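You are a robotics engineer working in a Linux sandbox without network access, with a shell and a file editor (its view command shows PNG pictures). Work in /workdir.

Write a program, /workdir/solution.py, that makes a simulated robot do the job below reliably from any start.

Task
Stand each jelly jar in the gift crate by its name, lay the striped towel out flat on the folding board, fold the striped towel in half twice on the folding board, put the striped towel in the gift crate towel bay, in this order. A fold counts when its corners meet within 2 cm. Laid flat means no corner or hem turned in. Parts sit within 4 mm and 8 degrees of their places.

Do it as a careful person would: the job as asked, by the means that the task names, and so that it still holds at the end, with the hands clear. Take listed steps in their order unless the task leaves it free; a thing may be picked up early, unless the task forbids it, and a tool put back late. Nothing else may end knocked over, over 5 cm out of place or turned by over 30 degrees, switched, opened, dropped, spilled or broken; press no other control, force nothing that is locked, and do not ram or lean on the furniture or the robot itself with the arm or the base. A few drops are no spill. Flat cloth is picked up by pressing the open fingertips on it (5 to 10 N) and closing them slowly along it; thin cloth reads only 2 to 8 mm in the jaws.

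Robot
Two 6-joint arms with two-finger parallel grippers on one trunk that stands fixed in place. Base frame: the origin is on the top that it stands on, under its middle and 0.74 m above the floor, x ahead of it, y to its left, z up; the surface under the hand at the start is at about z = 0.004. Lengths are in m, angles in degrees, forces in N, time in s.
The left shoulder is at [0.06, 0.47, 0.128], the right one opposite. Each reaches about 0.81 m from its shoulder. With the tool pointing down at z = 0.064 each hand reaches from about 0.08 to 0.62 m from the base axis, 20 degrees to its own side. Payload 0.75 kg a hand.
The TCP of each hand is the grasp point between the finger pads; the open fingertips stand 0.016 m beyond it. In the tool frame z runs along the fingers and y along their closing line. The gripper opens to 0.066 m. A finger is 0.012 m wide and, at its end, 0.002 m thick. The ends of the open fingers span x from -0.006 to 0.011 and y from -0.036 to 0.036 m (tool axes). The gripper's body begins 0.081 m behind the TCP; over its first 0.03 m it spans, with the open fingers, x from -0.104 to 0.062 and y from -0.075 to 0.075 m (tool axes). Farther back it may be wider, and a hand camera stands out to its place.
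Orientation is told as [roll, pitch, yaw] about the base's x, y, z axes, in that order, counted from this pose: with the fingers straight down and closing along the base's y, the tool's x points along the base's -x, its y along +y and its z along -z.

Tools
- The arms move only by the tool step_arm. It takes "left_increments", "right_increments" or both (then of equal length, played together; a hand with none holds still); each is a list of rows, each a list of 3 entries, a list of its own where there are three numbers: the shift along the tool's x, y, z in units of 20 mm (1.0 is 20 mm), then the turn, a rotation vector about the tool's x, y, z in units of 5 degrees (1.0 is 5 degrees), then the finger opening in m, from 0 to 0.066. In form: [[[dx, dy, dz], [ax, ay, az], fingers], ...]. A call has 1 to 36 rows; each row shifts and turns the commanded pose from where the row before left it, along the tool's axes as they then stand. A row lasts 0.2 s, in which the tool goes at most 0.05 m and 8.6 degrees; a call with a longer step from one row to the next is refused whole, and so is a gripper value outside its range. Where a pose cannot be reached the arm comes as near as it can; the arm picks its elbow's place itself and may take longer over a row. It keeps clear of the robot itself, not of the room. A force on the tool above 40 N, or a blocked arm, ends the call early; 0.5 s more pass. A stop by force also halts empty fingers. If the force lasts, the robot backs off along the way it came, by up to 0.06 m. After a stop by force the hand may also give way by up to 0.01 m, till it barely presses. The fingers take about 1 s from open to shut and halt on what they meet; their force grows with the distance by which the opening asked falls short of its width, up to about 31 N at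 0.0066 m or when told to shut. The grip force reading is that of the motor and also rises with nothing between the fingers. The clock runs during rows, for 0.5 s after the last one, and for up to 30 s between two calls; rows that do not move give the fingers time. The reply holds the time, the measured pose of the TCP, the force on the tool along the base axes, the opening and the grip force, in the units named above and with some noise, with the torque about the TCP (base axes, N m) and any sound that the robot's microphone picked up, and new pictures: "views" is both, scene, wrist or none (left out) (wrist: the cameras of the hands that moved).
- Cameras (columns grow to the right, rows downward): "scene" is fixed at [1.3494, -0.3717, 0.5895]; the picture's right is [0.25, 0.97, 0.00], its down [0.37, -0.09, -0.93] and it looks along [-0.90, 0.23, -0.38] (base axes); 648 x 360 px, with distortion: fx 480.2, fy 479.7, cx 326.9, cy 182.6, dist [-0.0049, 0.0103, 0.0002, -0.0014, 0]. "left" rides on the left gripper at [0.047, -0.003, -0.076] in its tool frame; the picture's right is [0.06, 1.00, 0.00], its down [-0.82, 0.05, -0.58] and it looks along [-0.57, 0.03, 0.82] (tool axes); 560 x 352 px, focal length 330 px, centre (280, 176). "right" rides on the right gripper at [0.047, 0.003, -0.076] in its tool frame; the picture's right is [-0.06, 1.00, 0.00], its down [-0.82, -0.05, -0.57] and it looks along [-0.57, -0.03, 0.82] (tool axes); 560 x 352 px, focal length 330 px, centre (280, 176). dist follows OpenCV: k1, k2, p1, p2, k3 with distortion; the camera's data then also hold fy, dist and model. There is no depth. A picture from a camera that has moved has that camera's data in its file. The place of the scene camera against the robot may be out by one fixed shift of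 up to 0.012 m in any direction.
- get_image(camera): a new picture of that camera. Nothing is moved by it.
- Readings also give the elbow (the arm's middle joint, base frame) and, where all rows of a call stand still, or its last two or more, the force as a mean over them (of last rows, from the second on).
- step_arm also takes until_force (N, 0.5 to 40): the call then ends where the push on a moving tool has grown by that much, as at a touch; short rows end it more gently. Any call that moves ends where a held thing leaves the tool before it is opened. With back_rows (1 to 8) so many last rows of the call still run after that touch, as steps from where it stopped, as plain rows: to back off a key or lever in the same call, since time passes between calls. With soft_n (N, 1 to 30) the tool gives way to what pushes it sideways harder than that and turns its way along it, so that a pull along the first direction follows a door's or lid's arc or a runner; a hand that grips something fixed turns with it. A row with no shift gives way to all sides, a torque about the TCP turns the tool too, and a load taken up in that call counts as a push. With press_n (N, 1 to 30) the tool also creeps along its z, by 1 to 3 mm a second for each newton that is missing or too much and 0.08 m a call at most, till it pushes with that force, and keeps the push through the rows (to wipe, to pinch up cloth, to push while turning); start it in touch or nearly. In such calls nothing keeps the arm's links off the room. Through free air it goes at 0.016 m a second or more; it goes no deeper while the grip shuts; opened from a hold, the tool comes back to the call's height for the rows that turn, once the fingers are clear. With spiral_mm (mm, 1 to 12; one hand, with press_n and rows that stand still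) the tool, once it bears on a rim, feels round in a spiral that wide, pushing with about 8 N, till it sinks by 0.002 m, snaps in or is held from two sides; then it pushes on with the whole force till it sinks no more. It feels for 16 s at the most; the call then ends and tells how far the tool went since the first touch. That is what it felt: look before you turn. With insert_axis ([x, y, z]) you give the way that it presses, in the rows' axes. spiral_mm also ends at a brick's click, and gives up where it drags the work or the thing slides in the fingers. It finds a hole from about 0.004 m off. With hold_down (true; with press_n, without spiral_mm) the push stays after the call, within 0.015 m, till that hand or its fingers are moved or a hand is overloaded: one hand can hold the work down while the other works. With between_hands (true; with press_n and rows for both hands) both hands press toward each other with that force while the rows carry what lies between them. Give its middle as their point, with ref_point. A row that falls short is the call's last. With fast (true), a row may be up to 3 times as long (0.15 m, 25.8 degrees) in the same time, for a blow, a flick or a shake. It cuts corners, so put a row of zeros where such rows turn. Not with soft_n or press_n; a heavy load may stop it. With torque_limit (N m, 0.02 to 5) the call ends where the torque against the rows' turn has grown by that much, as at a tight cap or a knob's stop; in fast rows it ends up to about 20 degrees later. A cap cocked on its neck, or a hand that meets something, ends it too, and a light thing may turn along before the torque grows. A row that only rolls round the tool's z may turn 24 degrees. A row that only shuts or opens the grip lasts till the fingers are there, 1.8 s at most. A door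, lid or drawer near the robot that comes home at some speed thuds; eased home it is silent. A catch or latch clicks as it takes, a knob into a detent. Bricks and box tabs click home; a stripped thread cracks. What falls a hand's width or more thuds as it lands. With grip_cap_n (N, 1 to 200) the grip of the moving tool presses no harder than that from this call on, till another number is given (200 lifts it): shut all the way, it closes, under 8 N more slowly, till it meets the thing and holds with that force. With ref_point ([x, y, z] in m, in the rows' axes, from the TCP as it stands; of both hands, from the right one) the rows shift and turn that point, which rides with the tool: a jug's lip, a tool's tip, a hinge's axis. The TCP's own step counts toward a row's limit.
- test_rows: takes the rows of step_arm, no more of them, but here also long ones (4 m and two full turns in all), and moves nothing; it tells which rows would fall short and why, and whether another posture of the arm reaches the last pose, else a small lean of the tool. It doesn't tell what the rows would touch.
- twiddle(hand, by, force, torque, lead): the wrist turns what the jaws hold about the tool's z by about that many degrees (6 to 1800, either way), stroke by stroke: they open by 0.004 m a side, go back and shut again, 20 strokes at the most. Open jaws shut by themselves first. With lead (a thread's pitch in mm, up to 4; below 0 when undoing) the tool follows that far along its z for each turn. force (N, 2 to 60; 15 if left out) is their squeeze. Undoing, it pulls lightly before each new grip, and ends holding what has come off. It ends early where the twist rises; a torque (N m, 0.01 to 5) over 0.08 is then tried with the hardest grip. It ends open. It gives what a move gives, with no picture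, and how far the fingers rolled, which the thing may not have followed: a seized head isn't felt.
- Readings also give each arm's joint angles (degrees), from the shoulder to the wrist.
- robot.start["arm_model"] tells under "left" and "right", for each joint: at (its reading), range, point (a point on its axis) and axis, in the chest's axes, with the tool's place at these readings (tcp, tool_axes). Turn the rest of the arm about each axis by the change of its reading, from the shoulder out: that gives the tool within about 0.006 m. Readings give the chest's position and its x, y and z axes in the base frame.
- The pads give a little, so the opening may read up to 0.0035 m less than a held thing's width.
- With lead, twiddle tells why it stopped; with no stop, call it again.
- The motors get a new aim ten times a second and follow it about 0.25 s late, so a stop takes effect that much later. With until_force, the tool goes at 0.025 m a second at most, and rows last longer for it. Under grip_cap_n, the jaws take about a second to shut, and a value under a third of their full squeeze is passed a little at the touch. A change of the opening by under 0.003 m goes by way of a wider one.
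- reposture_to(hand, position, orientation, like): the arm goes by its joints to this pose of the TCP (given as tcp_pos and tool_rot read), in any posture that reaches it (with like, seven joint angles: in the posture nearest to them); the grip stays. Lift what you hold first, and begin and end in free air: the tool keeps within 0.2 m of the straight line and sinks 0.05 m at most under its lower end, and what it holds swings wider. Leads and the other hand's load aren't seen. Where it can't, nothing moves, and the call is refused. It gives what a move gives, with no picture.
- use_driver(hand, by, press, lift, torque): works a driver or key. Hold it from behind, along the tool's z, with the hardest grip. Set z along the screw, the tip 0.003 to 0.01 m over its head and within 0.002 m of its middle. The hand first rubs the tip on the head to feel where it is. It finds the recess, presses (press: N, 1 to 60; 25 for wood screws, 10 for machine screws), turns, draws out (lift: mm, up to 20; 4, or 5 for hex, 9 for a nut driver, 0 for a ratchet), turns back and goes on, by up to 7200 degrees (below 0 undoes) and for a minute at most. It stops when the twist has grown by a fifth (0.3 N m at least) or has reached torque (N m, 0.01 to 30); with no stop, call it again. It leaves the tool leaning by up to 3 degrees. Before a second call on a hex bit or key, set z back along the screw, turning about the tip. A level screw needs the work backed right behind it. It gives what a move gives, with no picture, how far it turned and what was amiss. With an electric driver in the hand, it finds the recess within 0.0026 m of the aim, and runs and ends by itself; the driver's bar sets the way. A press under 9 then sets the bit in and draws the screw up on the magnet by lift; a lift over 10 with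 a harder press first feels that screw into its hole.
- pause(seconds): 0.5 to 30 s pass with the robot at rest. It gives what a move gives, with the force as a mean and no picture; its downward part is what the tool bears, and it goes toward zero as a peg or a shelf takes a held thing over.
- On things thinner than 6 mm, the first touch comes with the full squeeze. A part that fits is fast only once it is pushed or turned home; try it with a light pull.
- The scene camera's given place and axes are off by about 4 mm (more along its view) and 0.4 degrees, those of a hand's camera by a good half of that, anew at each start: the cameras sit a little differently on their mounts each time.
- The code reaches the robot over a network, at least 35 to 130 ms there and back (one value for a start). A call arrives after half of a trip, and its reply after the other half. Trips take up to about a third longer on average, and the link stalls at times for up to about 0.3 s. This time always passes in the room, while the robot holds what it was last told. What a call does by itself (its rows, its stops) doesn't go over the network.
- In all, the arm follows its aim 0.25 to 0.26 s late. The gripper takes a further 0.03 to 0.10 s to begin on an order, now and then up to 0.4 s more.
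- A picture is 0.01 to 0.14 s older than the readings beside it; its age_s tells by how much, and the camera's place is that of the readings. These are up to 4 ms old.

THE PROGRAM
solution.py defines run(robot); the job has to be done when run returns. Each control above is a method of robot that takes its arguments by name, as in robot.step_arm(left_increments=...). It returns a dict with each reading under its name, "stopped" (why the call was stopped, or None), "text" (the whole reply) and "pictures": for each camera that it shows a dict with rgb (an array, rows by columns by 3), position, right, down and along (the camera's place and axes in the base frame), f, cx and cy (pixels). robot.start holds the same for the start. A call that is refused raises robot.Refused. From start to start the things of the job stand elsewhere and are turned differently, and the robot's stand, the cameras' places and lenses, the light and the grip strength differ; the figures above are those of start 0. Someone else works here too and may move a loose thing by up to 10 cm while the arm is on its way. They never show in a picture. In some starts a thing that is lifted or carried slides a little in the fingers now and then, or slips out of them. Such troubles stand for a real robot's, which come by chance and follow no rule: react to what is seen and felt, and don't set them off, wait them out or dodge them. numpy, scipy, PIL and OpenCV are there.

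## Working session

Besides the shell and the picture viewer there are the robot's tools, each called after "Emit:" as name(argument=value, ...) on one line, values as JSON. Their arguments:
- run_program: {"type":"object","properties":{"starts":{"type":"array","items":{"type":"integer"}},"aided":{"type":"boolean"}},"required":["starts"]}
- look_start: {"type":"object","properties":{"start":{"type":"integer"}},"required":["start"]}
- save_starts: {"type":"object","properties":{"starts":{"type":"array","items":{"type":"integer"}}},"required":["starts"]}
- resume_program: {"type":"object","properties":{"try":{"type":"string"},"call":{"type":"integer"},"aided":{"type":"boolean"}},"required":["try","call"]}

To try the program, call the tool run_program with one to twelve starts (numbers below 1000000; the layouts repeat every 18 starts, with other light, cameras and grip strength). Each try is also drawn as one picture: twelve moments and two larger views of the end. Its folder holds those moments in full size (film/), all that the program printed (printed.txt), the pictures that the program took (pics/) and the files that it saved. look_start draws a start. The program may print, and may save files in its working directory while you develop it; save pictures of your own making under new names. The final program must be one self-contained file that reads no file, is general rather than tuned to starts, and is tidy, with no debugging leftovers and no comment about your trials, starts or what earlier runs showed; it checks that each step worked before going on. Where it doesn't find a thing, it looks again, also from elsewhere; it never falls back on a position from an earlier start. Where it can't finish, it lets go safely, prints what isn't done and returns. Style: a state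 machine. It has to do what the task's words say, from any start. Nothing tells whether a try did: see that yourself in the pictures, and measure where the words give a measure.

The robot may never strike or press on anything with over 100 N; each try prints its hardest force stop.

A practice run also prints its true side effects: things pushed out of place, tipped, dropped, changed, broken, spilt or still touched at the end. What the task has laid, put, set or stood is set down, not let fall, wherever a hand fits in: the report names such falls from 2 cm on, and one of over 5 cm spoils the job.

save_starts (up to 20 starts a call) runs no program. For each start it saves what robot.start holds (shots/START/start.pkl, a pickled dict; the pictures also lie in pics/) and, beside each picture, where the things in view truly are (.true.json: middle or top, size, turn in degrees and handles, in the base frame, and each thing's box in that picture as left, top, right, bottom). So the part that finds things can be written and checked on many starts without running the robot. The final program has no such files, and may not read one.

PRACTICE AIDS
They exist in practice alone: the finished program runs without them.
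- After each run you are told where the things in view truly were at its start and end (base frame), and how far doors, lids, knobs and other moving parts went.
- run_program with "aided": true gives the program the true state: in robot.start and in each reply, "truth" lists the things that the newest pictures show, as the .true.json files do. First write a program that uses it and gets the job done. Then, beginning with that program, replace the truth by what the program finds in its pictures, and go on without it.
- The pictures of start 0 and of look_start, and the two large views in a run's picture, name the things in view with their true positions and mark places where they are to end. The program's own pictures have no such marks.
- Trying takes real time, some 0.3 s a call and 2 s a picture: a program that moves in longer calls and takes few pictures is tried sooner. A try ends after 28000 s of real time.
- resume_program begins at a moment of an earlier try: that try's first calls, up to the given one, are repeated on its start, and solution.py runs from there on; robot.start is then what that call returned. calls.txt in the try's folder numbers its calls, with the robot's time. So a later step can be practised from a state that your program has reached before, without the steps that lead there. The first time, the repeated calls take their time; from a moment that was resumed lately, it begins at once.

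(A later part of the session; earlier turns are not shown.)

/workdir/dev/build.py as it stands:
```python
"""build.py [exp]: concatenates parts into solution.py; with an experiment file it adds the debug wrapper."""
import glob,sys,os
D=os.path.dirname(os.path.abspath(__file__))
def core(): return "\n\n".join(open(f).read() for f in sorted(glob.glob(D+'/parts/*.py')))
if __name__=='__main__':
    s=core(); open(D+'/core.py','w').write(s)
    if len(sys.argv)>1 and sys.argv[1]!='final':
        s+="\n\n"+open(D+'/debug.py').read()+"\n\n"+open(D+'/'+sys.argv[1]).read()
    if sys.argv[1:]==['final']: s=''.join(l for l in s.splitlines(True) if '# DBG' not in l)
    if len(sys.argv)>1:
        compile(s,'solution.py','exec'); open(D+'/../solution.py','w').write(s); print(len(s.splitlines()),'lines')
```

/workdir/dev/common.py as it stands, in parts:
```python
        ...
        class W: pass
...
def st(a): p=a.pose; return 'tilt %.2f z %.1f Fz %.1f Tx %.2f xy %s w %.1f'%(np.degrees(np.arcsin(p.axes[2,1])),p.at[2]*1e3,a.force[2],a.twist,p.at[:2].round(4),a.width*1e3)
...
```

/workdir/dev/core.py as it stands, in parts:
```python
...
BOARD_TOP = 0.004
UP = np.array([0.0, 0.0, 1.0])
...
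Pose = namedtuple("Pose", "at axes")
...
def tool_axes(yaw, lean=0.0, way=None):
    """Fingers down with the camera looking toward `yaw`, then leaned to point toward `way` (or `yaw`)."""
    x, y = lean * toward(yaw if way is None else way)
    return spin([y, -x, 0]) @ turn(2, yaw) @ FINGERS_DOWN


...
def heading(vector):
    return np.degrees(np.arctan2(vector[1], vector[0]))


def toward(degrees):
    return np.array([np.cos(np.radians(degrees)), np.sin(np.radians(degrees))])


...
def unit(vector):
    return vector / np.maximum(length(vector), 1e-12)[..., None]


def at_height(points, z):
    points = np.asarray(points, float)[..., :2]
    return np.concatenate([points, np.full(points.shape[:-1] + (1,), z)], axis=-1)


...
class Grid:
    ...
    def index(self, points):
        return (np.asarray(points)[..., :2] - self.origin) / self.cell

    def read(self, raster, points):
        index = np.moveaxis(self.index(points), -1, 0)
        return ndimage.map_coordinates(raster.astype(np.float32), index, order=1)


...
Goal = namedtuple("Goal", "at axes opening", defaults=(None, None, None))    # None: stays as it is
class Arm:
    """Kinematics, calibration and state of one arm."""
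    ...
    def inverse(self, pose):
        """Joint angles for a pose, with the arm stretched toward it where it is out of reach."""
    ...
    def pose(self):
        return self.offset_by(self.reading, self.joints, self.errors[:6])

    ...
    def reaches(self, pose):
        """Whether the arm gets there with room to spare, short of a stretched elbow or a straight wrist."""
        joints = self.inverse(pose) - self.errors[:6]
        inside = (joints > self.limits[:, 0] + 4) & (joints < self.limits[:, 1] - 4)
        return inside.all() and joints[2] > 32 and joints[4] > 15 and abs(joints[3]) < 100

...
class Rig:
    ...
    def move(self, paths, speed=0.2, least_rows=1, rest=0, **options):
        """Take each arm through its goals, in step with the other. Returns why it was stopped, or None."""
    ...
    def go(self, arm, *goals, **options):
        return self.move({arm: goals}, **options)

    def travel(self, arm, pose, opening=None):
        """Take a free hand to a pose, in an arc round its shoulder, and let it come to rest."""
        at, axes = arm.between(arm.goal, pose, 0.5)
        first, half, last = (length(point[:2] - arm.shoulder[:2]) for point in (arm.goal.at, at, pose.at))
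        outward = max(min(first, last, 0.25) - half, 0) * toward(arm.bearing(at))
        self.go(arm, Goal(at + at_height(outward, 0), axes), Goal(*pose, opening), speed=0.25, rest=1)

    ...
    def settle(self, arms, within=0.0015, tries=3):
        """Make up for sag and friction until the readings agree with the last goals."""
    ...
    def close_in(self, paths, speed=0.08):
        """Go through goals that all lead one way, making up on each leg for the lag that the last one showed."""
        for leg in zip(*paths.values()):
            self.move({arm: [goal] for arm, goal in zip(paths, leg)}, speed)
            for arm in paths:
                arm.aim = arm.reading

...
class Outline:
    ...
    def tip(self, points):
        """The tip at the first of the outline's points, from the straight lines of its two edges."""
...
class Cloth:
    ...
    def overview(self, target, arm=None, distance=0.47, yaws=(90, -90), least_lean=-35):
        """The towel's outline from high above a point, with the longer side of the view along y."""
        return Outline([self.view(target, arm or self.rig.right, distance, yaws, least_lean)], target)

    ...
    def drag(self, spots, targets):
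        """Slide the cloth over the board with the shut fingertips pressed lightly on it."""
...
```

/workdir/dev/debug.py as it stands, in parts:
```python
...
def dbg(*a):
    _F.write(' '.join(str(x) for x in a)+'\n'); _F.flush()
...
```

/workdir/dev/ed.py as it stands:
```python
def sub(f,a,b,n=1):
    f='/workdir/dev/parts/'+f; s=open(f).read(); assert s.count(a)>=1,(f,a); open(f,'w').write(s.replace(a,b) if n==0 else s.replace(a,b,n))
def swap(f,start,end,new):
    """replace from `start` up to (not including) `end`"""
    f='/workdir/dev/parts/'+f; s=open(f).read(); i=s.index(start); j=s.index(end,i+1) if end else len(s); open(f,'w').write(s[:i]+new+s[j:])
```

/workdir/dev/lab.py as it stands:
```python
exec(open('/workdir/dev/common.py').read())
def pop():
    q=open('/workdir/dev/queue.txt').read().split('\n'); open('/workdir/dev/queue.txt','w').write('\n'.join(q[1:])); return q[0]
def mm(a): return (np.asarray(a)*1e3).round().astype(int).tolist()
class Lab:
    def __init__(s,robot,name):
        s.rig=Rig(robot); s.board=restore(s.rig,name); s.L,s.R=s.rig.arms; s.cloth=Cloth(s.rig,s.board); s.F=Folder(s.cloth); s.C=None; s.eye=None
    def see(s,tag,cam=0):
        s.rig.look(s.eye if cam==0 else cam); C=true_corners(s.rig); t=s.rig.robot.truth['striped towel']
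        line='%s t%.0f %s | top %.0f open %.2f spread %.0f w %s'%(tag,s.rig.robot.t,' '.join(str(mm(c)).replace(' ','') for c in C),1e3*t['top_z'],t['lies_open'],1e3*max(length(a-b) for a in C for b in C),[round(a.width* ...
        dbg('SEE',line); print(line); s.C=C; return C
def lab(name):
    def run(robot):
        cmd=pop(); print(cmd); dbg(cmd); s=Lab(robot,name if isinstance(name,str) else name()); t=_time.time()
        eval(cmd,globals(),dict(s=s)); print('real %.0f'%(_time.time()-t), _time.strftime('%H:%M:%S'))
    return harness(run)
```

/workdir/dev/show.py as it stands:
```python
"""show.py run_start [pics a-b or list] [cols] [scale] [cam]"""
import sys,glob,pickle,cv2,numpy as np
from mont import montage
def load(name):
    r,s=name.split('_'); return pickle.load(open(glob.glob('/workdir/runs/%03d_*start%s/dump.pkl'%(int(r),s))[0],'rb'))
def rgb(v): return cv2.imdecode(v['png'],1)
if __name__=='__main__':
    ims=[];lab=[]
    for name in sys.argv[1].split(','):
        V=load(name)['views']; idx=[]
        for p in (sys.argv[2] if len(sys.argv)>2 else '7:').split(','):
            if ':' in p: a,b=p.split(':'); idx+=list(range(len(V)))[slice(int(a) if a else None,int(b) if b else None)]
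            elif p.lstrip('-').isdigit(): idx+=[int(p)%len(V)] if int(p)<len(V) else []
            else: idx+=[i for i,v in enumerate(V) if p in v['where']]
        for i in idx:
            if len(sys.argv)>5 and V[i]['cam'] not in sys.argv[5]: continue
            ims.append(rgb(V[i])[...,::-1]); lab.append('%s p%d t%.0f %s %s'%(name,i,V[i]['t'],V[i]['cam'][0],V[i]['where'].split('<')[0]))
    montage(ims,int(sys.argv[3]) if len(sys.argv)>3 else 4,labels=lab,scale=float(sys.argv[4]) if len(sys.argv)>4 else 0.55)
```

```bash
cd /workdir/dev; cat > x2.py <<'E'
exec(open('/workdir/dev/lab.py').read())
def strip(s):
    C=s.C; a,b=(C[0]+C[1])[:2]/2,(C[2]+C[3])[:2]/2
    if a[1]<b[1]: a,b=b,a
    u=unit(a-b); n=toward(heading(u)-90); n=n*np.sign(n@(np.array(s.rig.robot.truth['striped towel']['centre'][:2])-(a+b)/2))
    return a,b,u,n
def wedge(tip,way,lean,opening,hand):
    "pose whose lower fingertip is at tip, pointing toward way"
    up=at_height(np.cos(np.radians(lean))*toward(way),np.sin(np.radians(lean)))
    return Goal(tip+opening/2*up,tool_axes(way+90*hand,lean,way),opening)
def scoop(s,edges,lean=58,deep=0.02):
    "edges: arm -> (point on the hem, way, hand)"
    rig=s.rig; W=lambda arm,d,z,l=lean,o=0.05:wedge(at_height(edges[arm][0]+d*toward(edges[arm][1]),z),edges[arm][1],l,o,edges[arm][2])
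    for arm in edges:
        g=W(arm,-0.02,0.06); dbg('joints',arm.inverse(W(arm,0,0)),arm.reaches(W(arm,0,0))); rig.travel(arm,Pose(g.at,g.axes),g.opening)
    rig.close_in({a:[W(a,-0.016,z) for z in(0.025,0.012,0.004,-0.002)] for a in edges},0.1)
    for a in edges: dbg('low',st(a),a.force,a.pose.at-a.goal.at)
    s.see('low',a)
    rig.move({a:[W(a,deep-0.004,-0.001)] for a in edges},speed=0.04)
    for a in edges: dbg('in',st(a),a.force,a.pose.at-a.goal.at)
    s.see('in',a)
    rig.move({a:[W(a,deep-0.004,0.012),W(a,deep,0.013,45,0.02),W(a,deep,0.014,42,0.0)] for a in edges},speed=0.04,rest=3)
    for a in edges: s.see('shut',a)
def fold2(s,over,side,back,z,lean):
    rig,cloth,L,R=s.rig,s.cloth,s.L,s.R
    s.see('start'); a,b,u,n=strip(s); spot=b+0.06*n+0.04*u
    rim=-0.145-0.203
    cloth.drag({R:spot},{R:spot-(b[1]-rim+over)*u}); s.see('dragged'); a,b,u,n=strip(s)
    way=heading(u); hand=-1
    scoop(s,{R:(b+side*n,way,hand)})
    end=a+side*n-back*u
    P=lambda d,z,l:Goal(at_height(end-d*u,z),tool_axes(way+90*hand,l,way))
    rig.go(R,P(0.27,0.06,25),P(0.2,0.11,5),P(0.13,0.125,-10),speed=0.1); s.see('top')
    rig.go(R,P(0.06,0.1,-lean),P(0.02,0.06,-lean),P(0,z,-lean),speed=0.08); rig.settle([R],0.002,2); s.see('down',R); s.see('down')
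    y=R.goal.axes[:,1]*np.sign(R.goal.axes[:2,1]@u)
    rig.go(R,Goal(R.goal.at-0.005*y,None,0.015),rest=2); rig.go(R,Goal(R.goal.at-0.035*R.goal.axes[:,2]+at_height(0.01*u,0)),speed=0.04); s.see('end',R)
    cloth.overview(end-0.07*u,distance=0.25); s.see('end')
run=lab('22_11')
E
python build.py x2.py; cat > queue.txt <<'E'
fold2(s,0.018,0.05,0.018,0.025,25)
E
cat > k1.py <<'E'
from core import *
import pickle
np.set_printoptions(precision=0,suppress=True,linewidth=200)
start=pickle.load(open('/workdir/shots/11/start.pkl','rb'))
L,R=Arm('left',start),Arm('right',start); print(R.limits.T)
for arm,tip,ways in((R,(0.27,-0.366,0.02),(90,)),(R,(0.135,-0.30,0.02),(0,45,70)),(L,(0.135,0.02,0.02),(-45,-70,-90)),(L,(0.09,-0.02,0.02),(-70,-90))):
  for way in ways:
    for hand in(1,-1):
        p=Pose(np.array(tip),tool_axes(way+90*hand,58,way)); print(arm.name,tip,way,hand,arm.inverse(p),arm.reaches(p))
E
python k1.py
```

```text
1810 lines
[[-175. -104.    2. -175. -105. -175.]
 [ 175.   70.  178.  175.  126.  175.]]
right (0.27, -0.366, 0.02) 90 1 [-21.  10. 148.  59.  68. 112.] True
right (0.27, -0.366, 0.02) 90 -1 [-21.  10. 148.  59.  68. -68.] True
right (0.135, -0.3, 0.02) 0 1 [122.   8. 152. -50.  70.  72.] True
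right (0.135, -0.3, 0.02) 0 -1 [ 122.    8.  152.  -50.   70. -108.] True
right (0.135, -0.3, 0.02) 45 1 [143.  -5. 178. -78.  59.  82.] False
right (0.135, -0.3, 0.02) 45 -1 [143.  -5. 178. -78.  59. -98.] False
right (0.135, -0.3, 0.02) 70 1 [ -9. -12. 189. 100.  57.  93.] False
right (0.135, -0.3, 0.02) 70 -1 [ -9. -12. 189. 100.  57. -87.] False
left (0.135, 0.02, 0.02) -45 1 [ 100.   21.  126. -100.   45. -129.] False
left (0.135, 0.02, 0.02) -45 -1 [ 100.   21.  126. -100.   45.   51.] False
left (0.135, 0.02, 0.02) -70 1 [  87.   16.  137. -152.   32. -105.] False
left (0.135, 0.02, 0.02) -70 -1 [  87.   16.  137. -152.   32.   75.] False
left (0.135, 0.02, 0.02) -90 1 [ 74.  16. 137. 154.  32. -76.] False
left (0.135, 0.02, 0.02) -90 -1 [ 74.  16. 137. 154.  32. 104.] False
left (0.09, -0.02, 0.02) -70 1 [  96.   20.  128. -135.   31. -116.] False
left (0.09, -0.02, 0.02) -70 -1 [  96.   20.  128. -135.   31.   64.] False
left (0.09, -0.02, 0.02) -90 1 [ 84.  19. 130. 170.  27. -84.] False
left (0.09, -0.02, 0.02) -90 -1 [ 84.  19. 130. 170.  27.  96.] False
```

Emit:
resume_program(try="022_start11", call=229, aided=true)

```text
start 11: the program ran to its end; ended at 349 s after 32 calls; force stops 1, the hardest at 40 N; side effects: none; picture: runs/026_start11/film.png
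truly, at the start (base frame, m): cherry jelly jar middle [0.015, 0.235, 0.032], turned 152.0 degrees; peach jelly jar middle [0.153, 0.11, 0.032], turned -51.0 degrees; grape jelly jar middle [0.081, 0.314, 0.032], turned 58.0 degrees; mint jelly jar middle [0.139, 0.228, 0.032], turned 98.0 degrees; striped towel middle [0.398, -0.468, 0.018], its own corners [[0.317, -0.56, 0.001], [0.326, -0.5, 0.001], [0.388, -0.358, 0.004], [0.419, -0.487, 0.025]], 28% lying open; folding board top [0.31, -0.145, 0.004], turned 90.0 degrees; gift crate towel bay top [0.345, 0.192, 0.006], turned 90.0 degrees; gift crate middle [0.345, 0.24, 0.021], turned 90.0 degrees
truly, at the end (base frame, m): cherry jelly jar middle [0.254, 0.353, 0.038], turned -146.0 degrees; peach jelly jar middle [0.315, 0.355, 0.038], turned -14.0 degrees; grape jelly jar middle [0.377, 0.355, 0.038], turned 111.0 degrees; mint jelly jar middle [0.439, 0.353, 0.038], turned 130.0 degrees; striped towel middle [0.261, -0.104, 0.01], its own corners [[0.302, 0.009, 0.009], [0.308, -0.001, 0.007], [0.29, -0.014, 0.025], [0.349, -0.164, 0.005]], 31% lying open; folding board top [0.31, -0.145, 0.004], turned 90.0 degrees; gift crate middle [0.345, 0.24, 0.021], turned 90.0 degrees
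fold2(s,0.018,0.05,0.018,0.025,25)
start t310 [306,45,9] [312,36,7] [324,-314,17] [324,-305,12] | top 17 open 0.52 spread 360 w []
dragged t322 [304,-4,9] [310,-13,7] [327,-367,11] [329,-357,5] | top 17 open 0.52 spread 364 w [8.2]
low t329 [304,-4,9] [310,-13,7] [327,-367,11] [329,-357,5] | top 17 open 0.52 spread 364 w []
in t330 [304,-4,9] [310,-13,7] [327,-367,11] [329,-357,5] | top 17 open 0.52 spread 364 w []
shut t333 [306,-8,9] [312,-18,6] [317,-352,13] [327,-355,14] | top 30 open 0.51 spread 348 w [3.1]
top t337 [306,-8,9] [312,-18,6] [296,-173,126] [350,-240,5] | top 136 open 0.38 spread 236 w [2.7]
down t342 [302,9,9] [308,-1,7] [292,-28,34] [348,-164,5] | top 41 open 0.31 spread 179 w [2.7]
down t342 [302,9,9] [308,-1,7] [293,-28,34] [348,-164,5] | top 41 open 0.31 spread 179 w [2.7]
end t345 [302,9,9] [308,-1,7] [290,-14,25] [349,-164,5] | top 39 open 0.31 spread 179 w [14.6]
end t348 [302,9,9] [308,-1,7] [290,-14,25] [349,-164,5] | top 39 open 0.31 spread 179 w []
real 103 13:57:07
```

```bash
cd /workdir/dev; grep -E '^(low|in |#1[0-9] )' ../runs/026_start11/dbg.txt | grep -v PIC | cut -c1-230; python show.py 26_11 '2:' 4 0.8
```

```text
#10 t325 travel<scoop<fold2  R11 [0.2713, -0.3913, 0.0743] [53.3, 0.1, 5.2] F[-4.4, 2.1, 1.5] w0.0503 
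#11 t326 close_in<scoop<fold2  R2 [0.2737, -0.3907, 0.0422] [53.4, -0.2, 5.1] F[2.0, -2.5, 4.6] w0.0503 
#12 t327 close_in<scoop<fold2  R2 [0.2755, -0.3828, 0.0311] [53.9, -0.8, 6.1] F[1.5, -2.5, 4.9] w0.0503 
#13 t328 close_in<scoop<fold2  R1 [0.2732, -0.3818, 0.0233] [54.2, -0.3, 6.2] F[-0.5, -1.2, 4.1] w0.0503 
#14 t329 close_in<scoop<fold2  R1 [0.2725, -0.3821, 0.0196] [54.4, -0.8, 6.7] F[-4.3, -5.9, 15.8] w0.049 
low tilt 58.30 z 21.6 Fz 15.8 Tx 0.30 xy [ 0.2765 -0.3673] w 49.0 [-4.3 -5.9 15.8] [-0.0018  0.0004  0.0024]
#16 t330 scoop<fold2<<module>  R5 [0.2804, -0.3736, 0.0209] [54.5, -1.4, 3.3] F[1.5, 4.0, 0.4] w0.0517 stopped in row 5 (right hand): the force on the tool passed its limit at 40 N (the readings are from after the stop); the comma
in tilt 58.39 z 23.0 Fz 0.4 Tx 0.04 xy [ 0.2857 -0.3591] w 51.7 [1.5 4.  0.4] [0. 0. 0.]
#18 t333 scoop<fold2<<module>  R12 [0.2769, -0.3604, 0.0178] [38.2, -1.9, 6.4] F[5.9, 0.0, 0.1] w0.0031  stops so far: 1, the hardest at 40 N
```

View /workdir/tmp/m.png

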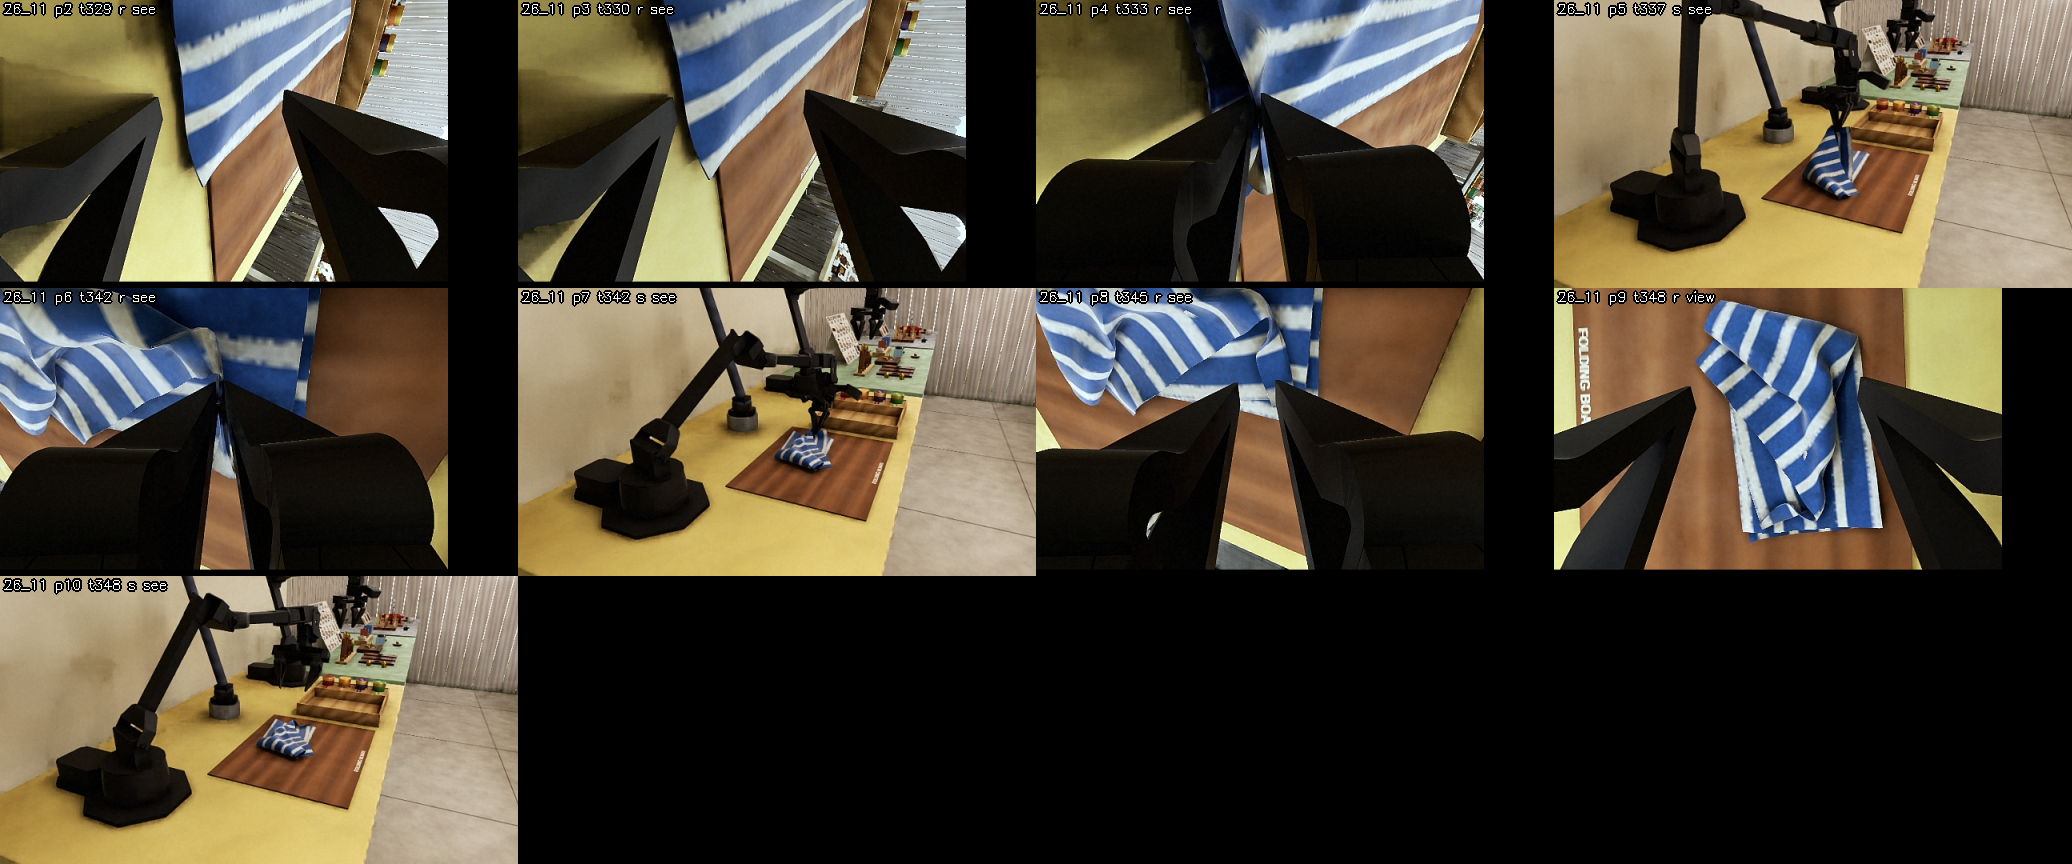

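```bash
cd /workdir/dev; python - <<'E'
from ed import *
s=open('x2.py').read()
a=s.index("    rig.close_in({a:[W(a,-0.016"); b=s.index("def fold2")
s=s[:a]+'''    def tip(a): p=a.pose; y=p.axes[:,1]*np.sign(p.axes[2,1]); q=p.at-a.width/2*y; return (q[:2]-edges[a][0])@toward(edges[a][1]),q[2]
    for d,z in((-0.045,0.025),(-0.036,0.012),(-0.028,0.006),(-0.02,0.0035),(-0.012,H),(-0.004,H),(0.004,H),(0.010,H)):
        rig.close_in({a:[W(a,d,z)] for a in edges},0.05)
        for a in edges: print('  want',mm([d,z*10]),'is',mm(np.multiply(tip(a),[1,10])),a.force)
    for a in edges: s.see('in',a)
    rig.move({a:[W(a,0.011,0.009),W(a,deep,0.008)] for a in edges},speed=0.04)
    for a in edges: s.see('in2',a); print(mm(tip(a)))
    rig.move({a:[W(a,deep,0.011,50,0.02),W(a,deep,0.014,45,0.0)] for a in edges},speed=0.04,rest=3)
    for a in edges: s.see('shut',a); print(mm(tip(a)))
H=0.002
'''+s[b:]
s=s.replace("g=W(arm,-0.02,0.06)","g=W(arm,-0.05,0.06)")
open('x2.py','w').write(s)
E
python build.py x2.py; cat > queue.txt <<'E'
fold2(s,0.022,0.05,0.018,0.025,25)
E
```

```text
1812 lines
```

Emit:
resume_program(try="022_start11", call=229, aided=true)

```text
start 11: the program ran to its end; ended at 351 s after 35 calls; force stops 0; side effects: none; picture: runs/027_start11/film.png
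truly, at the start (base frame, m): cherry jelly jar middle [0.015, 0.235, 0.032], turned 152.0 degrees; peach jelly jar middle [0.153, 0.11, 0.032], turned -51.0 degrees; grape jelly jar middle [0.081, 0.314, 0.032], turned 58.0 degrees; mint jelly jar middle [0.139, 0.228, 0.032], turned 98.0 degrees; striped towel middle [0.398, -0.468, 0.018], its own corners [[0.317, -0.56, 0.001], [0.326, -0.5, 0.001], [0.388, -0.358, 0.004], [0.419, -0.487, 0.025]], 28% lying open; folding board top [0.31, -0.145, 0.004], turned 90.0 degrees; gift crate towel bay top [0.345, 0.192, 0.006], turned 90.0 degrees; gift crate middle [0.345, 0.24, 0.021], turned 90.0 degrees
truly, at the end (base frame, m): cherry jelly jar middle [0.254, 0.353, 0.038], turned -146.0 degrees; peach jelly jar middle [0.315, 0.355, 0.038], turned -14.0 degrees; grape jelly jar middle [0.377, 0.355, 0.038], turned 111.0 degrees; mint jelly jar middle [0.439, 0.353, 0.038], turned 130.0 degrees; striped towel middle [0.253, -0.086, 0.009], its own corners [[0.302, 0.001, 0.007], [0.308, -0.008, 0.007], [0.296, 0.015, 0.005], [0.301, 0.0, 0.014]], 26% lying open; folding board top [0.31, -0.145, 0.004], turned 90.0 degrees; gift crate middle [0.345, 0.24, 0.021], turned 90.0 degrees
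fold2(s,0.022,0.05,0.018,0.025,25)
start t310 [306,45,9] [312,36,7] [324,-314,17] [324,-305,12] | top 17 open 0.52 spread 360 w []
dragged t323 [305,-6,9] [310,-15,7] [327,-370,11] [329,-359,5] | top 17 open 0.52 spread 365 w [8.2]
  want [-45, 250] is [-54, 236] [ 1.7 -2.7  4.7]
  want [-36, 120] is [-36, 121] [ 1.2 -2.6  4.9]
  want [-28, 60] is [-28, 59] [ 1.5 -1.4  3.9]
  want [-20, 35] is [-20, 39] [ 0.7 -1.7  4.9]
  want [-12, 20] is [-11, 20] [ 3.3 -1.7  1. ]
  want [-4, 20] is [-5, 13] [ 4.2 -3.4 -0.8]
  want [4, 20] is [3, 14] [ 5.9 -4.8 -5. ]
  want [10, 20] is [12, 18] [ 7.1 -2.8 -4.7]
in t333 [305,-6,9] [310,-15,7] [323,-365,6] [325,-356,7] | top 20 open 0.51 spread 359 w []
in2 t334 [305,-6,9] [310,-15,7] [322,-360,8] [323,-351,12] | top 24 open 0.51 spread 354 w []
[20, 8]
shut t336 [306,-9,9] [311,-19,7] [324,-355,12] [315,-353,5] | top 28 open 0.50 spread 346 w [3.7]
[20, 13]
top t340 [306,-9,9] [311,-19,7] [311,-168,131] [304,-178,120] | top 134 open 0.30 spread 202 w [3.4]
down t344 [302,0,9] [308,-8,7] [304,-30,36] [291,-45,34] | top 40 open 0.25 spread 53 w [3.4]
down t344 [302,0,9] [308,-8,7] [304,-30,36] [291,-45,34] | top 40 open 0.25 spread 53 w [3.4]
end t347 [302,1,7] [308,-8,7] [296,15,5] [301,0,14] | top 28 open 0.26 spread 26 w [15.6]
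end t350 [302,1,7] [308,-8,7] [296,15,5] [301,0,14] | top 28 open 0.26 spread 26 w []
real 125 14:01:40
```

```bash
cd /workdir/dev; python show.py 27_11 '2,3,4,6,7,9' 3 1.0
```

```text
(no output)
```

View /workdir/tmp/m.png

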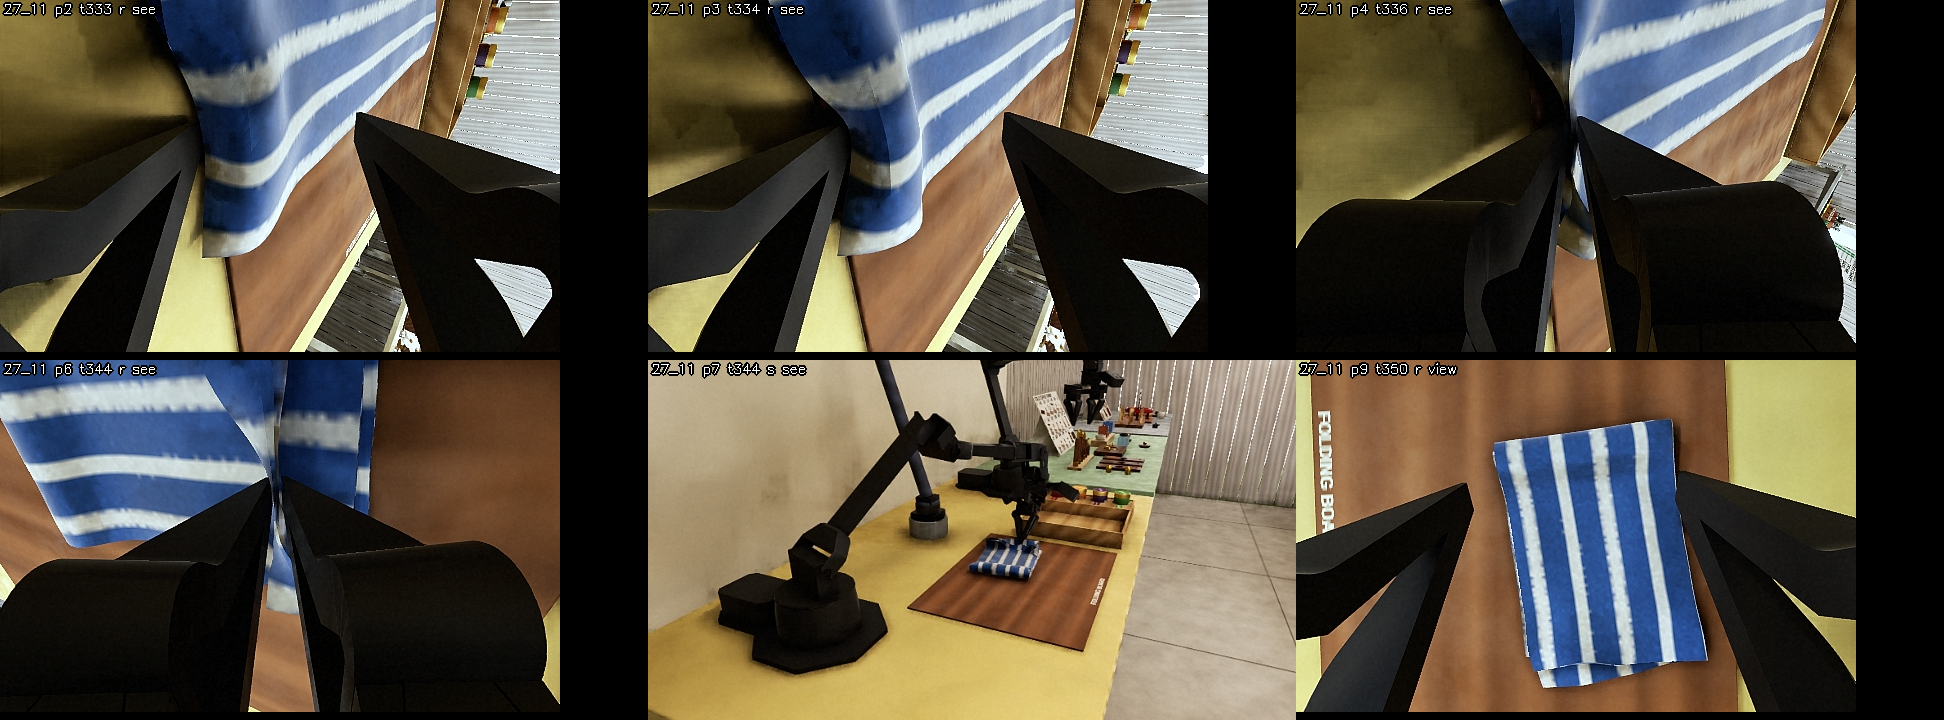

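```bash
cd /workdir/dev; python - <<'E'
s=open('x2.py').read()
a=s.index("    for d,z in((-0.045"); b=s.index("def fold2")
s=s[:a]+'''    for d,z in((-0.04,0.02),(-0.028,0.008),(-0.018,0.004),(-0.008,H),(0.0,H),(0.007,H)):
        rig.close_in({a:[W(a,d,z+base)] for a in edges},0.05)
        for a in edges: print('  want',mm([d,z*10]),'is',mm(np.multiply(tip(a),[1,10])),a.force)
    for a in edges: s.see('in',a)
    rig.move({a:[W(a,0.011,base+0.015),W(a,0.016,base+0.03)] for a in edges},speed=0.04)
    for a in edges: s.see('raised',a); print(mm(tip(a)))
    rig.move({a:[W(a,0.016+deep*0.85,base+0.03-deep*0.53)] for a in edges},speed=0.04)
    for a in edges: s.see('in2',a); print(mm(tip(a)))
    rig.move({a:[W(a,0.016+deep*0.85,base+0.03-deep*0.53,52,0.0)] for a in edges},least_rows=6,rest=2)
    for a in edges: s.see('shut',a); print(mm(tip(a)))
H=0.002
'''+s[b:]
s=s.replace("def scoop(s,edges,lean=58,deep=0.02)","def scoop(s,edges,lean=58,deep=0.022,base=0.0)")
s=s.replace("""    cloth.drag({R:spot},{R:spot-(b[1]-rim+over)*u}); s.see('dragged'); a,b,u,n=strip(s)
""","""    if over: cloth.drag({R:spot},{R:spot-(b[1]-rim+over)*u}); s.see('dragged'); a,b,u,n=strip(s)
""").replace("scoop(s,{R:(b+side*n,way,hand)})","scoop(s,{R:(b+side*n,way,hand)},base=0 if over else 0.0035,**k)").replace("def fold2(s,over,side,back,z,lean)","def fold2(s,over,side,back,z,lean,**k)")
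s=s.replace("; s.see('top')","").replace("; s.see('down')\n","\n")
open('x2.py','w').write(s)
E
python build.py x2.py; cat > queue.txt <<'E'
fold2(s,0.02,0.05,0.025,0.025,25)
fold2(s,0,0.05,0.025,0.025,25)
E
```

```text
1814 lines
```

Emit:
resume_program(try="022_start11", call=229, aided=true)

```text
start 11: the program ran to its end; ended at 351 s after 34 calls; force stops 0; side effects: none; picture: runs/028_start11/film.png
truly, at the start (base frame, m): cherry jelly jar middle [0.015, 0.235, 0.032], turned 152.0 degrees; peach jelly jar middle [0.153, 0.11, 0.032], turned -51.0 degrees; grape jelly jar middle [0.081, 0.314, 0.032], turned 58.0 degrees; mint jelly jar middle [0.139, 0.228, 0.032], turned 98.0 degrees; striped towel middle [0.398, -0.468, 0.018], its own corners [[0.317, -0.56, 0.001], [0.326, -0.5, 0.001], [0.388, -0.358, 0.004], [0.419, -0.487, 0.025]], 28% lying open; folding board top [0.31, -0.145, 0.004], turned 90.0 degrees; gift crate towel bay top [0.345, 0.192, 0.006], turned 90.0 degrees; gift crate middle [0.345, 0.24, 0.021], turned 90.0 degrees
truly, at the end (base frame, m): cherry jelly jar middle [0.254, 0.353, 0.038], turned -146.0 degrees; peach jelly jar middle [0.315, 0.355, 0.038], turned -14.0 degrees; grape jelly jar middle [0.377, 0.355, 0.038], turned 111.0 degrees; mint jelly jar middle [0.439, 0.353, 0.038], turned 130.0 degrees; striped towel middle [0.26, -0.11, 0.011], its own corners [[0.304, -0.002, 0.009], [0.31, -0.011, 0.007], [0.281, 0.006, 0.007], [0.333, -0.171, 0.005]], 30% lying open; folding board top [0.31, -0.145, 0.004], turned 90.0 degrees; gift crate middle [0.345, 0.24, 0.021], turned 90.0 degrees
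fold2(s,0.02,0.05,0.025,0.025,25)
start t310 [306,45,9] [312,36,7] [324,-314,17] [324,-305,12] | top 17 open 0.52 spread 360 w []
dragged t322 [305,-4,9] [311,-14,7] [327,-367,11] [329,-357,5] | top 17 open 0.53 spread 364 w [8.2]
  want [-40, 200] is [-49, 179] [ 1.8 -2.7  4.8]
  want [-28, 80] is [-28, 78] [ 2.  -2.9  3.7]
  want [-18, 40] is [-18, 36] [ 1.8 -1.4  3.5]
  want [-8, 20] is [-7, 19] [ 1.9 -2.   2.8]
  want [0, 20] is [0, 18] [ 3.1 -1.4  1. ]
  want [7, 20] is [6, 13] [ 4.5 -4.8 -1.7]
in t331 [305,-4,9] [311,-14,7] [323,-366,14] [327,-354,11] | top 18 open 0.51 spread 362 w []
raised t333 [305,-4,9] [311,-14,7] [318,-342,54] [327,-354,13] | top 54 open 0.51 spread 351 w []
[18, 28]
in2 t334 [305,-4,9] [311,-14,7] [311,-351,43] [327,-354,13] | top 43 open 0.51 spread 351 w []
[36, 20]
shut t336 [305,-4,9] [310,-14,7] [309,-340,39] [330,-350,13] | top 39 open 0.51 spread 347 w [2.4]
[37, 19]
down t345 [304,-2,9] [310,-11,7] [284,-19,43] [333,-172,5] | top 45 open 0.30 spread 173 w [2.4]
end t348 [304,-2,9] [310,-11,7] [281,6,7] [333,-171,5] | top 42 open 0.30 spread 184 w [15.3]
end t351 [304,-2,9] [310,-11,7] [281,6,7] [333,-171,5] | top 42 open 0.30 spread 184 w []
real 117 14:05:47
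```

Emit:
resume_program(try="022_start11", call=229, aided=true)

```text
start 11: the program ran to its end; ended at 340 s after 26 calls; force stops 0; side effects: none; picture: runs/029_start11/film.png
truly, at the start (base frame, m): cherry jelly jar middle [0.015, 0.235, 0.032], turned 152.0 degrees; peach jelly jar middle [0.153, 0.11, 0.032], turned -51.0 degrees; grape jelly jar middle [0.081, 0.314, 0.032], turned 58.0 degrees; mint jelly jar middle [0.139, 0.228, 0.032], turned 98.0 degrees; striped towel middle [0.398, -0.468, 0.018], its own corners [[0.317, -0.56, 0.001], [0.326, -0.5, 0.001], [0.388, -0.358, 0.004], [0.419, -0.487, 0.025]], 28% lying open; folding board top [0.31, -0.145, 0.004], turned 90.0 degrees; gift crate towel bay top [0.345, 0.192, 0.006], turned 90.0 degrees; gift crate middle [0.345, 0.24, 0.021], turned 90.0 degrees
truly, at the end (base frame, m): cherry jelly jar middle [0.254, 0.353, 0.038], turned -146.0 degrees; peach jelly jar middle [0.315, 0.355, 0.038], turned -14.0 degrees; grape jelly jar middle [0.377, 0.355, 0.038], turned 111.0 degrees; mint jelly jar middle [0.439, 0.353, 0.038], turned 130.0 degrees; striped towel middle [0.262, -0.067, 0.012], its own corners [[0.306, 0.045, 0.009], [0.312, 0.036, 0.007], [0.292, 0.033, 0.027], [0.344, -0.13, 0.005]], 31% lying open; folding board top [0.31, -0.145, 0.004], turned 90.0 degrees; gift crate middle [0.345, 0.24, 0.021], turned 90.0 degrees
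fold2(s,0,0.05,0.025,0.025,25)
start t310 [306,45,9] [312,36,7] [324,-314,17] [324,-305,12] | top 17 open 0.52 spread 360 w []
  want [-40, 200] is [-36, 275] [ 2.2 -2.2  4.1]
  want [-28, 80] is [-28, 122] [ 1.6 -1.3  4.7]
  want [-18, 40] is [-18, 71] [ 3.4 -2.2  3.4]
  want [-8, 20] is [-8, 51] [ 1.  -2.9  6.2]
  want [0, 20] is [-3, 54] [ 4.2 -2.8 -2.6]
  want [7, 20] is [11, 56] [ 2.6 -1.7  2.9]
in t320 [306,45,9] [312,36,7] [316,-314,13] [319,-303,9] | top 22 open 0.51 spread 359 w []
raised t322 [306,45,9] [312,36,7] [306,-312,9] [320,-303,13] | top 39 open 0.51 spread 357 w []
[16, 28]
in2 t323 [306,45,9] [312,36,7] [300,-301,7] [320,-304,10] | top 38 open 0.51 spread 349 w []
[34, 20]
shut t325 [306,45,9] [312,36,7] [301,-287,7] [320,-303,13] | top 29 open 0.51 spread 348 w [2.4]
[35, 21]
down t334 [306,45,9] [312,36,7] [297,-8,43] [343,-130,5] | top 49 open 0.31 spread 179 w [2.4]
end t336 [306,45,9] [312,36,7] [292,32,27] [344,-130,5] | top 48 open 0.31 spread 179 w [15.3]
end t340 [306,45,9] [312,36,7] [292,33,27] [344,-130,5] | top 48 open 0.31 spread 179 w []
real 87 14:08:10
```

```bash
cd /workdir/dev; python show.py 28_11 '2:7,8' 6 0.6; cp ../tmp/m.png ../tmp/a.png; python show.py 29_11 '1:6,7' 6 0.6; python -c "
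import cv2,numpy as np
cv2.imwrite('/workdir/tmp/m.png',np.vstack([cv2.imread('/workdir/tmp/a.png'),cv2.imread('/workdir/tmp/m.png')]))"
```

```text
(no output)
```

View /workdir/tmp/m.png

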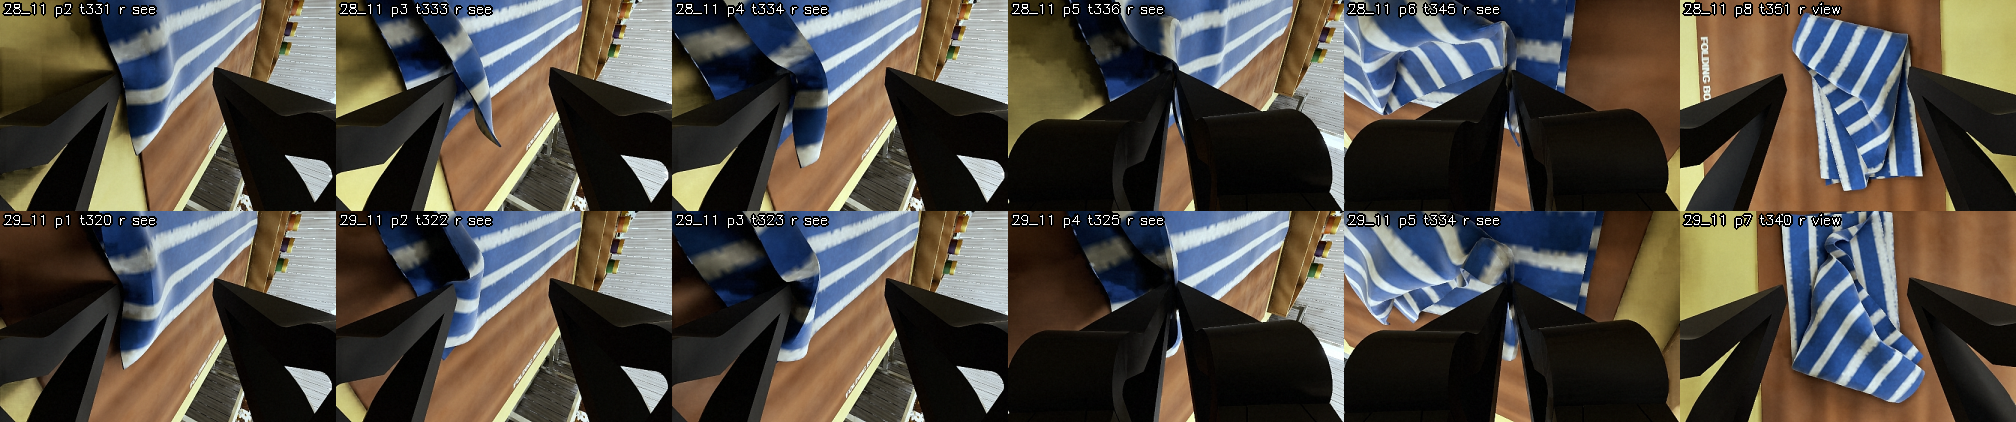

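```bash
cd /workdir/dev; cat >> lab.py <<'E'
def strip(s):
    C=s.C; a,b=(C[0]+C[1])[:2]/2,(C[2]+C[3])[:2]/2
    if a[1]<b[1]: a,b=b,a
    u=unit(a-b); n=toward(heading(u)-90); n=n*np.sign(n@(np.array(s.rig.robot.truth['striped towel']['centre'][:2])-(a+b)/2))
    return a,b,u,n
def wedge(tip,way,lean,opening,hand):
    "pose whose lower fingertip is at tip, pointing toward way"
    up=at_height(np.cos(np.radians(lean))*toward(way),np.sin(np.radians(lean)))
    return Goal(tip+opening/2*up,tool_axes(way+90*hand,lean,way),opening)
def outer(a,way):
    p=a.pose; y=p.axes[:,1]*np.sign(p.axes[:2,1]@toward(way)); return p.at-a.width/2*y
def plough(s,edges,lean,push,more,opening=0.066,force=2,end_lean=None):
    "edges: arm -> (point on the hem, way, hand)"
    rig=s.rig; base={a:BOARD_TOP for a in edges}; end_lean=lean if end_lean is None else end_lean
    W=lambda a,d,z=0,l=lean,o=opening:wedge(at_height(edges[a][0]+d*toward(edges[a][1]),base[a]+z),edges[a][1],l,o,edges[a][2])
    rig.move({a:[W(a,-0.012,0.06)] for a in edges})
    rig.close_in({a:[W(a,-0.012,z) for z in(0.025,0.012,0.004)] for a in edges},0.15)
    rig.move({a:[Goal()] for a in edges},least_rows=4,press_n=force)
    info=lambda tag:[dbg(tag,'d %.1f z %.1f'%(1e3*(outer(a,edges[a][1])[:2]-edges[a][0])@toward(edges[a][1]),1e3*outer(a,edges[a][1])[2]),a.force,a.width) for a in edges]
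    info('TOUCH')
    for a in edges: base[a]=outer(a,edges[a][1])[2]
    stop=rig.move({a:[W(a,push)] for a in edges},speed=0.03,press_n=force); info('PUSHED')
    for a in edges: base[a]=outer(a,edges[a][1])[2]; s.see(' pushed '+str(stop)[:20],a)
    rig.move({a:[W(a,push+more,0,end_lean,0.0)] for a in edges},least_rows=8,rest=2,press_n=force); info('SHUT')
    return base
def trials(s,L):
    rig,R=s.rig,s.R; s.see('start')
    for k in L:
        a,b,u,n=strip(s); way=heading(u); out=min(s.C[2][:2]@u,s.C[3][:2]@u)-b@u
        hem=b+0.045*n+0.7*out*u; print(k)
        plough(s,{R:(hem,way,-1)},*k); at=R.pose.at; axes=R.goal.axes
        rig.go(R,Goal(at+0.07*UP+at_height(0.02*u,0)),speed=0.1); s.see(' lifted',R)
        rig.go(R,Goal(at+0.008*UP),speed=0.1)
        g=wedge(at+0.006*UP-at_height(0.045*u,0),way,k[0],0.05,-1); rig.go(R,g,least_rows=6); rig.go(R,Goal(g.at+0.05*UP-at_height(0.02*u,0)),speed=0.1); s.see(' released',R)
E
cat > x3.py <<'E'
exec(open('/workdir/dev/lab.py').read())
run=lab('22_11')
E
python build.py x3.py; cat > queue.txt <<'E'
trials(s,[(15,0.02,0.01),(30,0.02,0.005),(45,0.022,0.003,0.05),(30,0.03,0.01,0.05)])
E
```

```text
1774 lines
```

Emit:
resume_program(try="022_start11", call=229, aided=true)

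```text
start 11: the program ran to its end; ended at 373 s after 57 calls; force stops 0; side effects: none; picture: runs/030_start11/film.png
truly, at the start (base frame, m): cherry jelly jar middle [0.015, 0.235, 0.032], turned 152.0 degrees; peach jelly jar middle [0.153, 0.11, 0.032], turned -51.0 degrees; grape jelly jar middle [0.081, 0.314, 0.032], turned 58.0 degrees; mint jelly jar middle [0.139, 0.228, 0.032], turned 98.0 degrees; striped towel middle [0.398, -0.468, 0.018], its own corners [[0.317, -0.56, 0.001], [0.326, -0.5, 0.001], [0.388, -0.358, 0.004], [0.419, -0.487, 0.025]], 28% lying open; folding board top [0.31, -0.145, 0.004], turned 90.0 degrees; gift crate towel bay top [0.345, 0.192, 0.006], turned 90.0 degrees; gift crate middle [0.345, 0.24, 0.021], turned 90.0 degrees
truly, at the end (base frame, m): cherry jelly jar middle [0.254, 0.353, 0.038], turned -146.0 degrees; peach jelly jar middle [0.315, 0.355, 0.038], turned -14.0 degrees; grape jelly jar middle [0.377, 0.355, 0.038], turned 111.0 degrees; mint jelly jar middle [0.439, 0.353, 0.038], turned 130.0 degrees; striped towel middle [0.264, -0.145, 0.007], its own corners [[0.305, 0.038, 0.009], [0.311, 0.027, 0.006], [0.33, -0.313, 0.005], [0.33, -0.304, 0.005]], 49% lying open; folding board top [0.31, -0.145, 0.004], turned 90.0 degrees; gift crate middle [0.345, 0.24, 0.021], turned 90.0 degrees
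trials(s,[(15,0.02,0.01),(30,0.02,0.005),(45,0.022,0.003,0.05),(30,0.03,0.01,0.05)])
start t310 [306,45,9] [312,36,7] [324,-314,17] [324,-305,12] | top 17 open 0.52 spread 360 w []
(15, 0.02, 0.01)
 pushed None t319 [306,45,9] [312,36,7] [318,-313,19] [321,-303,9] | top 24 open 0.51 spread 358 w []
 lifted t323 [307,39,9] [313,28,6] [317,-276,74] [313,-278,66] | top 91 open 0.45 spread 322 w [3.1]
 released t327 [307,39,9] [312,28,6] [321,-313,6] [322,-306,9] | top 24 open 0.50 spread 352 w []
(30, 0.02, 0.005)
 pushed None t334 [307,39,9] [312,28,6] [319,-312,5] [322,-306,9] | top 26 open 0.50 spread 351 w []
 lifted t338 [306,38,9] [312,27,6] [318,-283,66] [310,-286,55] | top 87 open 0.46 spread 327 w [3.1]
 released t342 [306,38,9] [312,27,6] [323,-315,5] [319,-306,5] | top 24 open 0.50 spread 353 w []
(45, 0.022, 0.003, 0.05)
 pushed None t349 [306,38,9] [312,27,6] [323,-315,5] [319,-306,5] | top 25 open 0.50 spread 353 w []
 lifted t353 [306,38,9] [312,27,6] [318,-292,60] [310,-290,50] | top 84 open 0.46 spread 334 w [3.4]
 released t357 [306,38,9] [312,27,6] [329,-308,6] [323,-306,5] | top 24 open 0.50 spread 347 w []
(30, 0.03, 0.01, 0.05)
 pushed None t364 [306,38,9] [312,27,6] [325,-308,7] [323,-304,5] | top 27 open 0.49 spread 347 w []
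 lifted t369 [305,38,9] [311,27,6] [327,-274,64] [322,-269,60] | top 98 open 0.44 spread 318 w [4.1]
 released t373 [305,38,9] [311,27,6] [330,-313,5] [330,-304,5] | top 30 open 0.49 spread 352 w []
real 159 14:27:19
```

```bash
cd /workdir/dev; grep -E '^(TOUCH|PUSHED|SHUT)' ../runs/030_start11/dbg.txt; python show.py 30_11 '1:' 6 0.6
```

```text
TOUCH d -11.9 z 4.8 [-1.2  1.   4. ] 0.066
PUSHED d 13.3 z 6.8 [-5.5 -6.3 -0.3] 0.066
SHUT d 38.3 z 11.5 [0.3 4.4 7.9] 0.0031
TOUCH d -10.9 z 6.2 [ 1.5 -1.3  3.1] 0.0656
PUSHED d 14.2 z 8.8 [-4.2 -4.4 -1.4] 0.0656
SHUT d 29.9 z 12.4 [1.1 0.8 4.9] 0.0034
TOUCH d -11.9 z 5.6 [ 2.  -1.   4.3] 0.0503
PUSHED d 15.0 z 6.5 [ 0.4 -2.4 -3.9] 0.0503
SHUT d 29.3 z 8.7 [-1.9  0.1  7.4] 0.0037
TOUCH d -10.7 z 6.1 [ 0.9 -0.3  4.8] 0.0503
PUSHED d 24.0 z 8.1 [-6.7 -4.   0.9] 0.0503
SHUT d 46.4 z 10.0 [-2.   1.4  6.4] 0.0044
```

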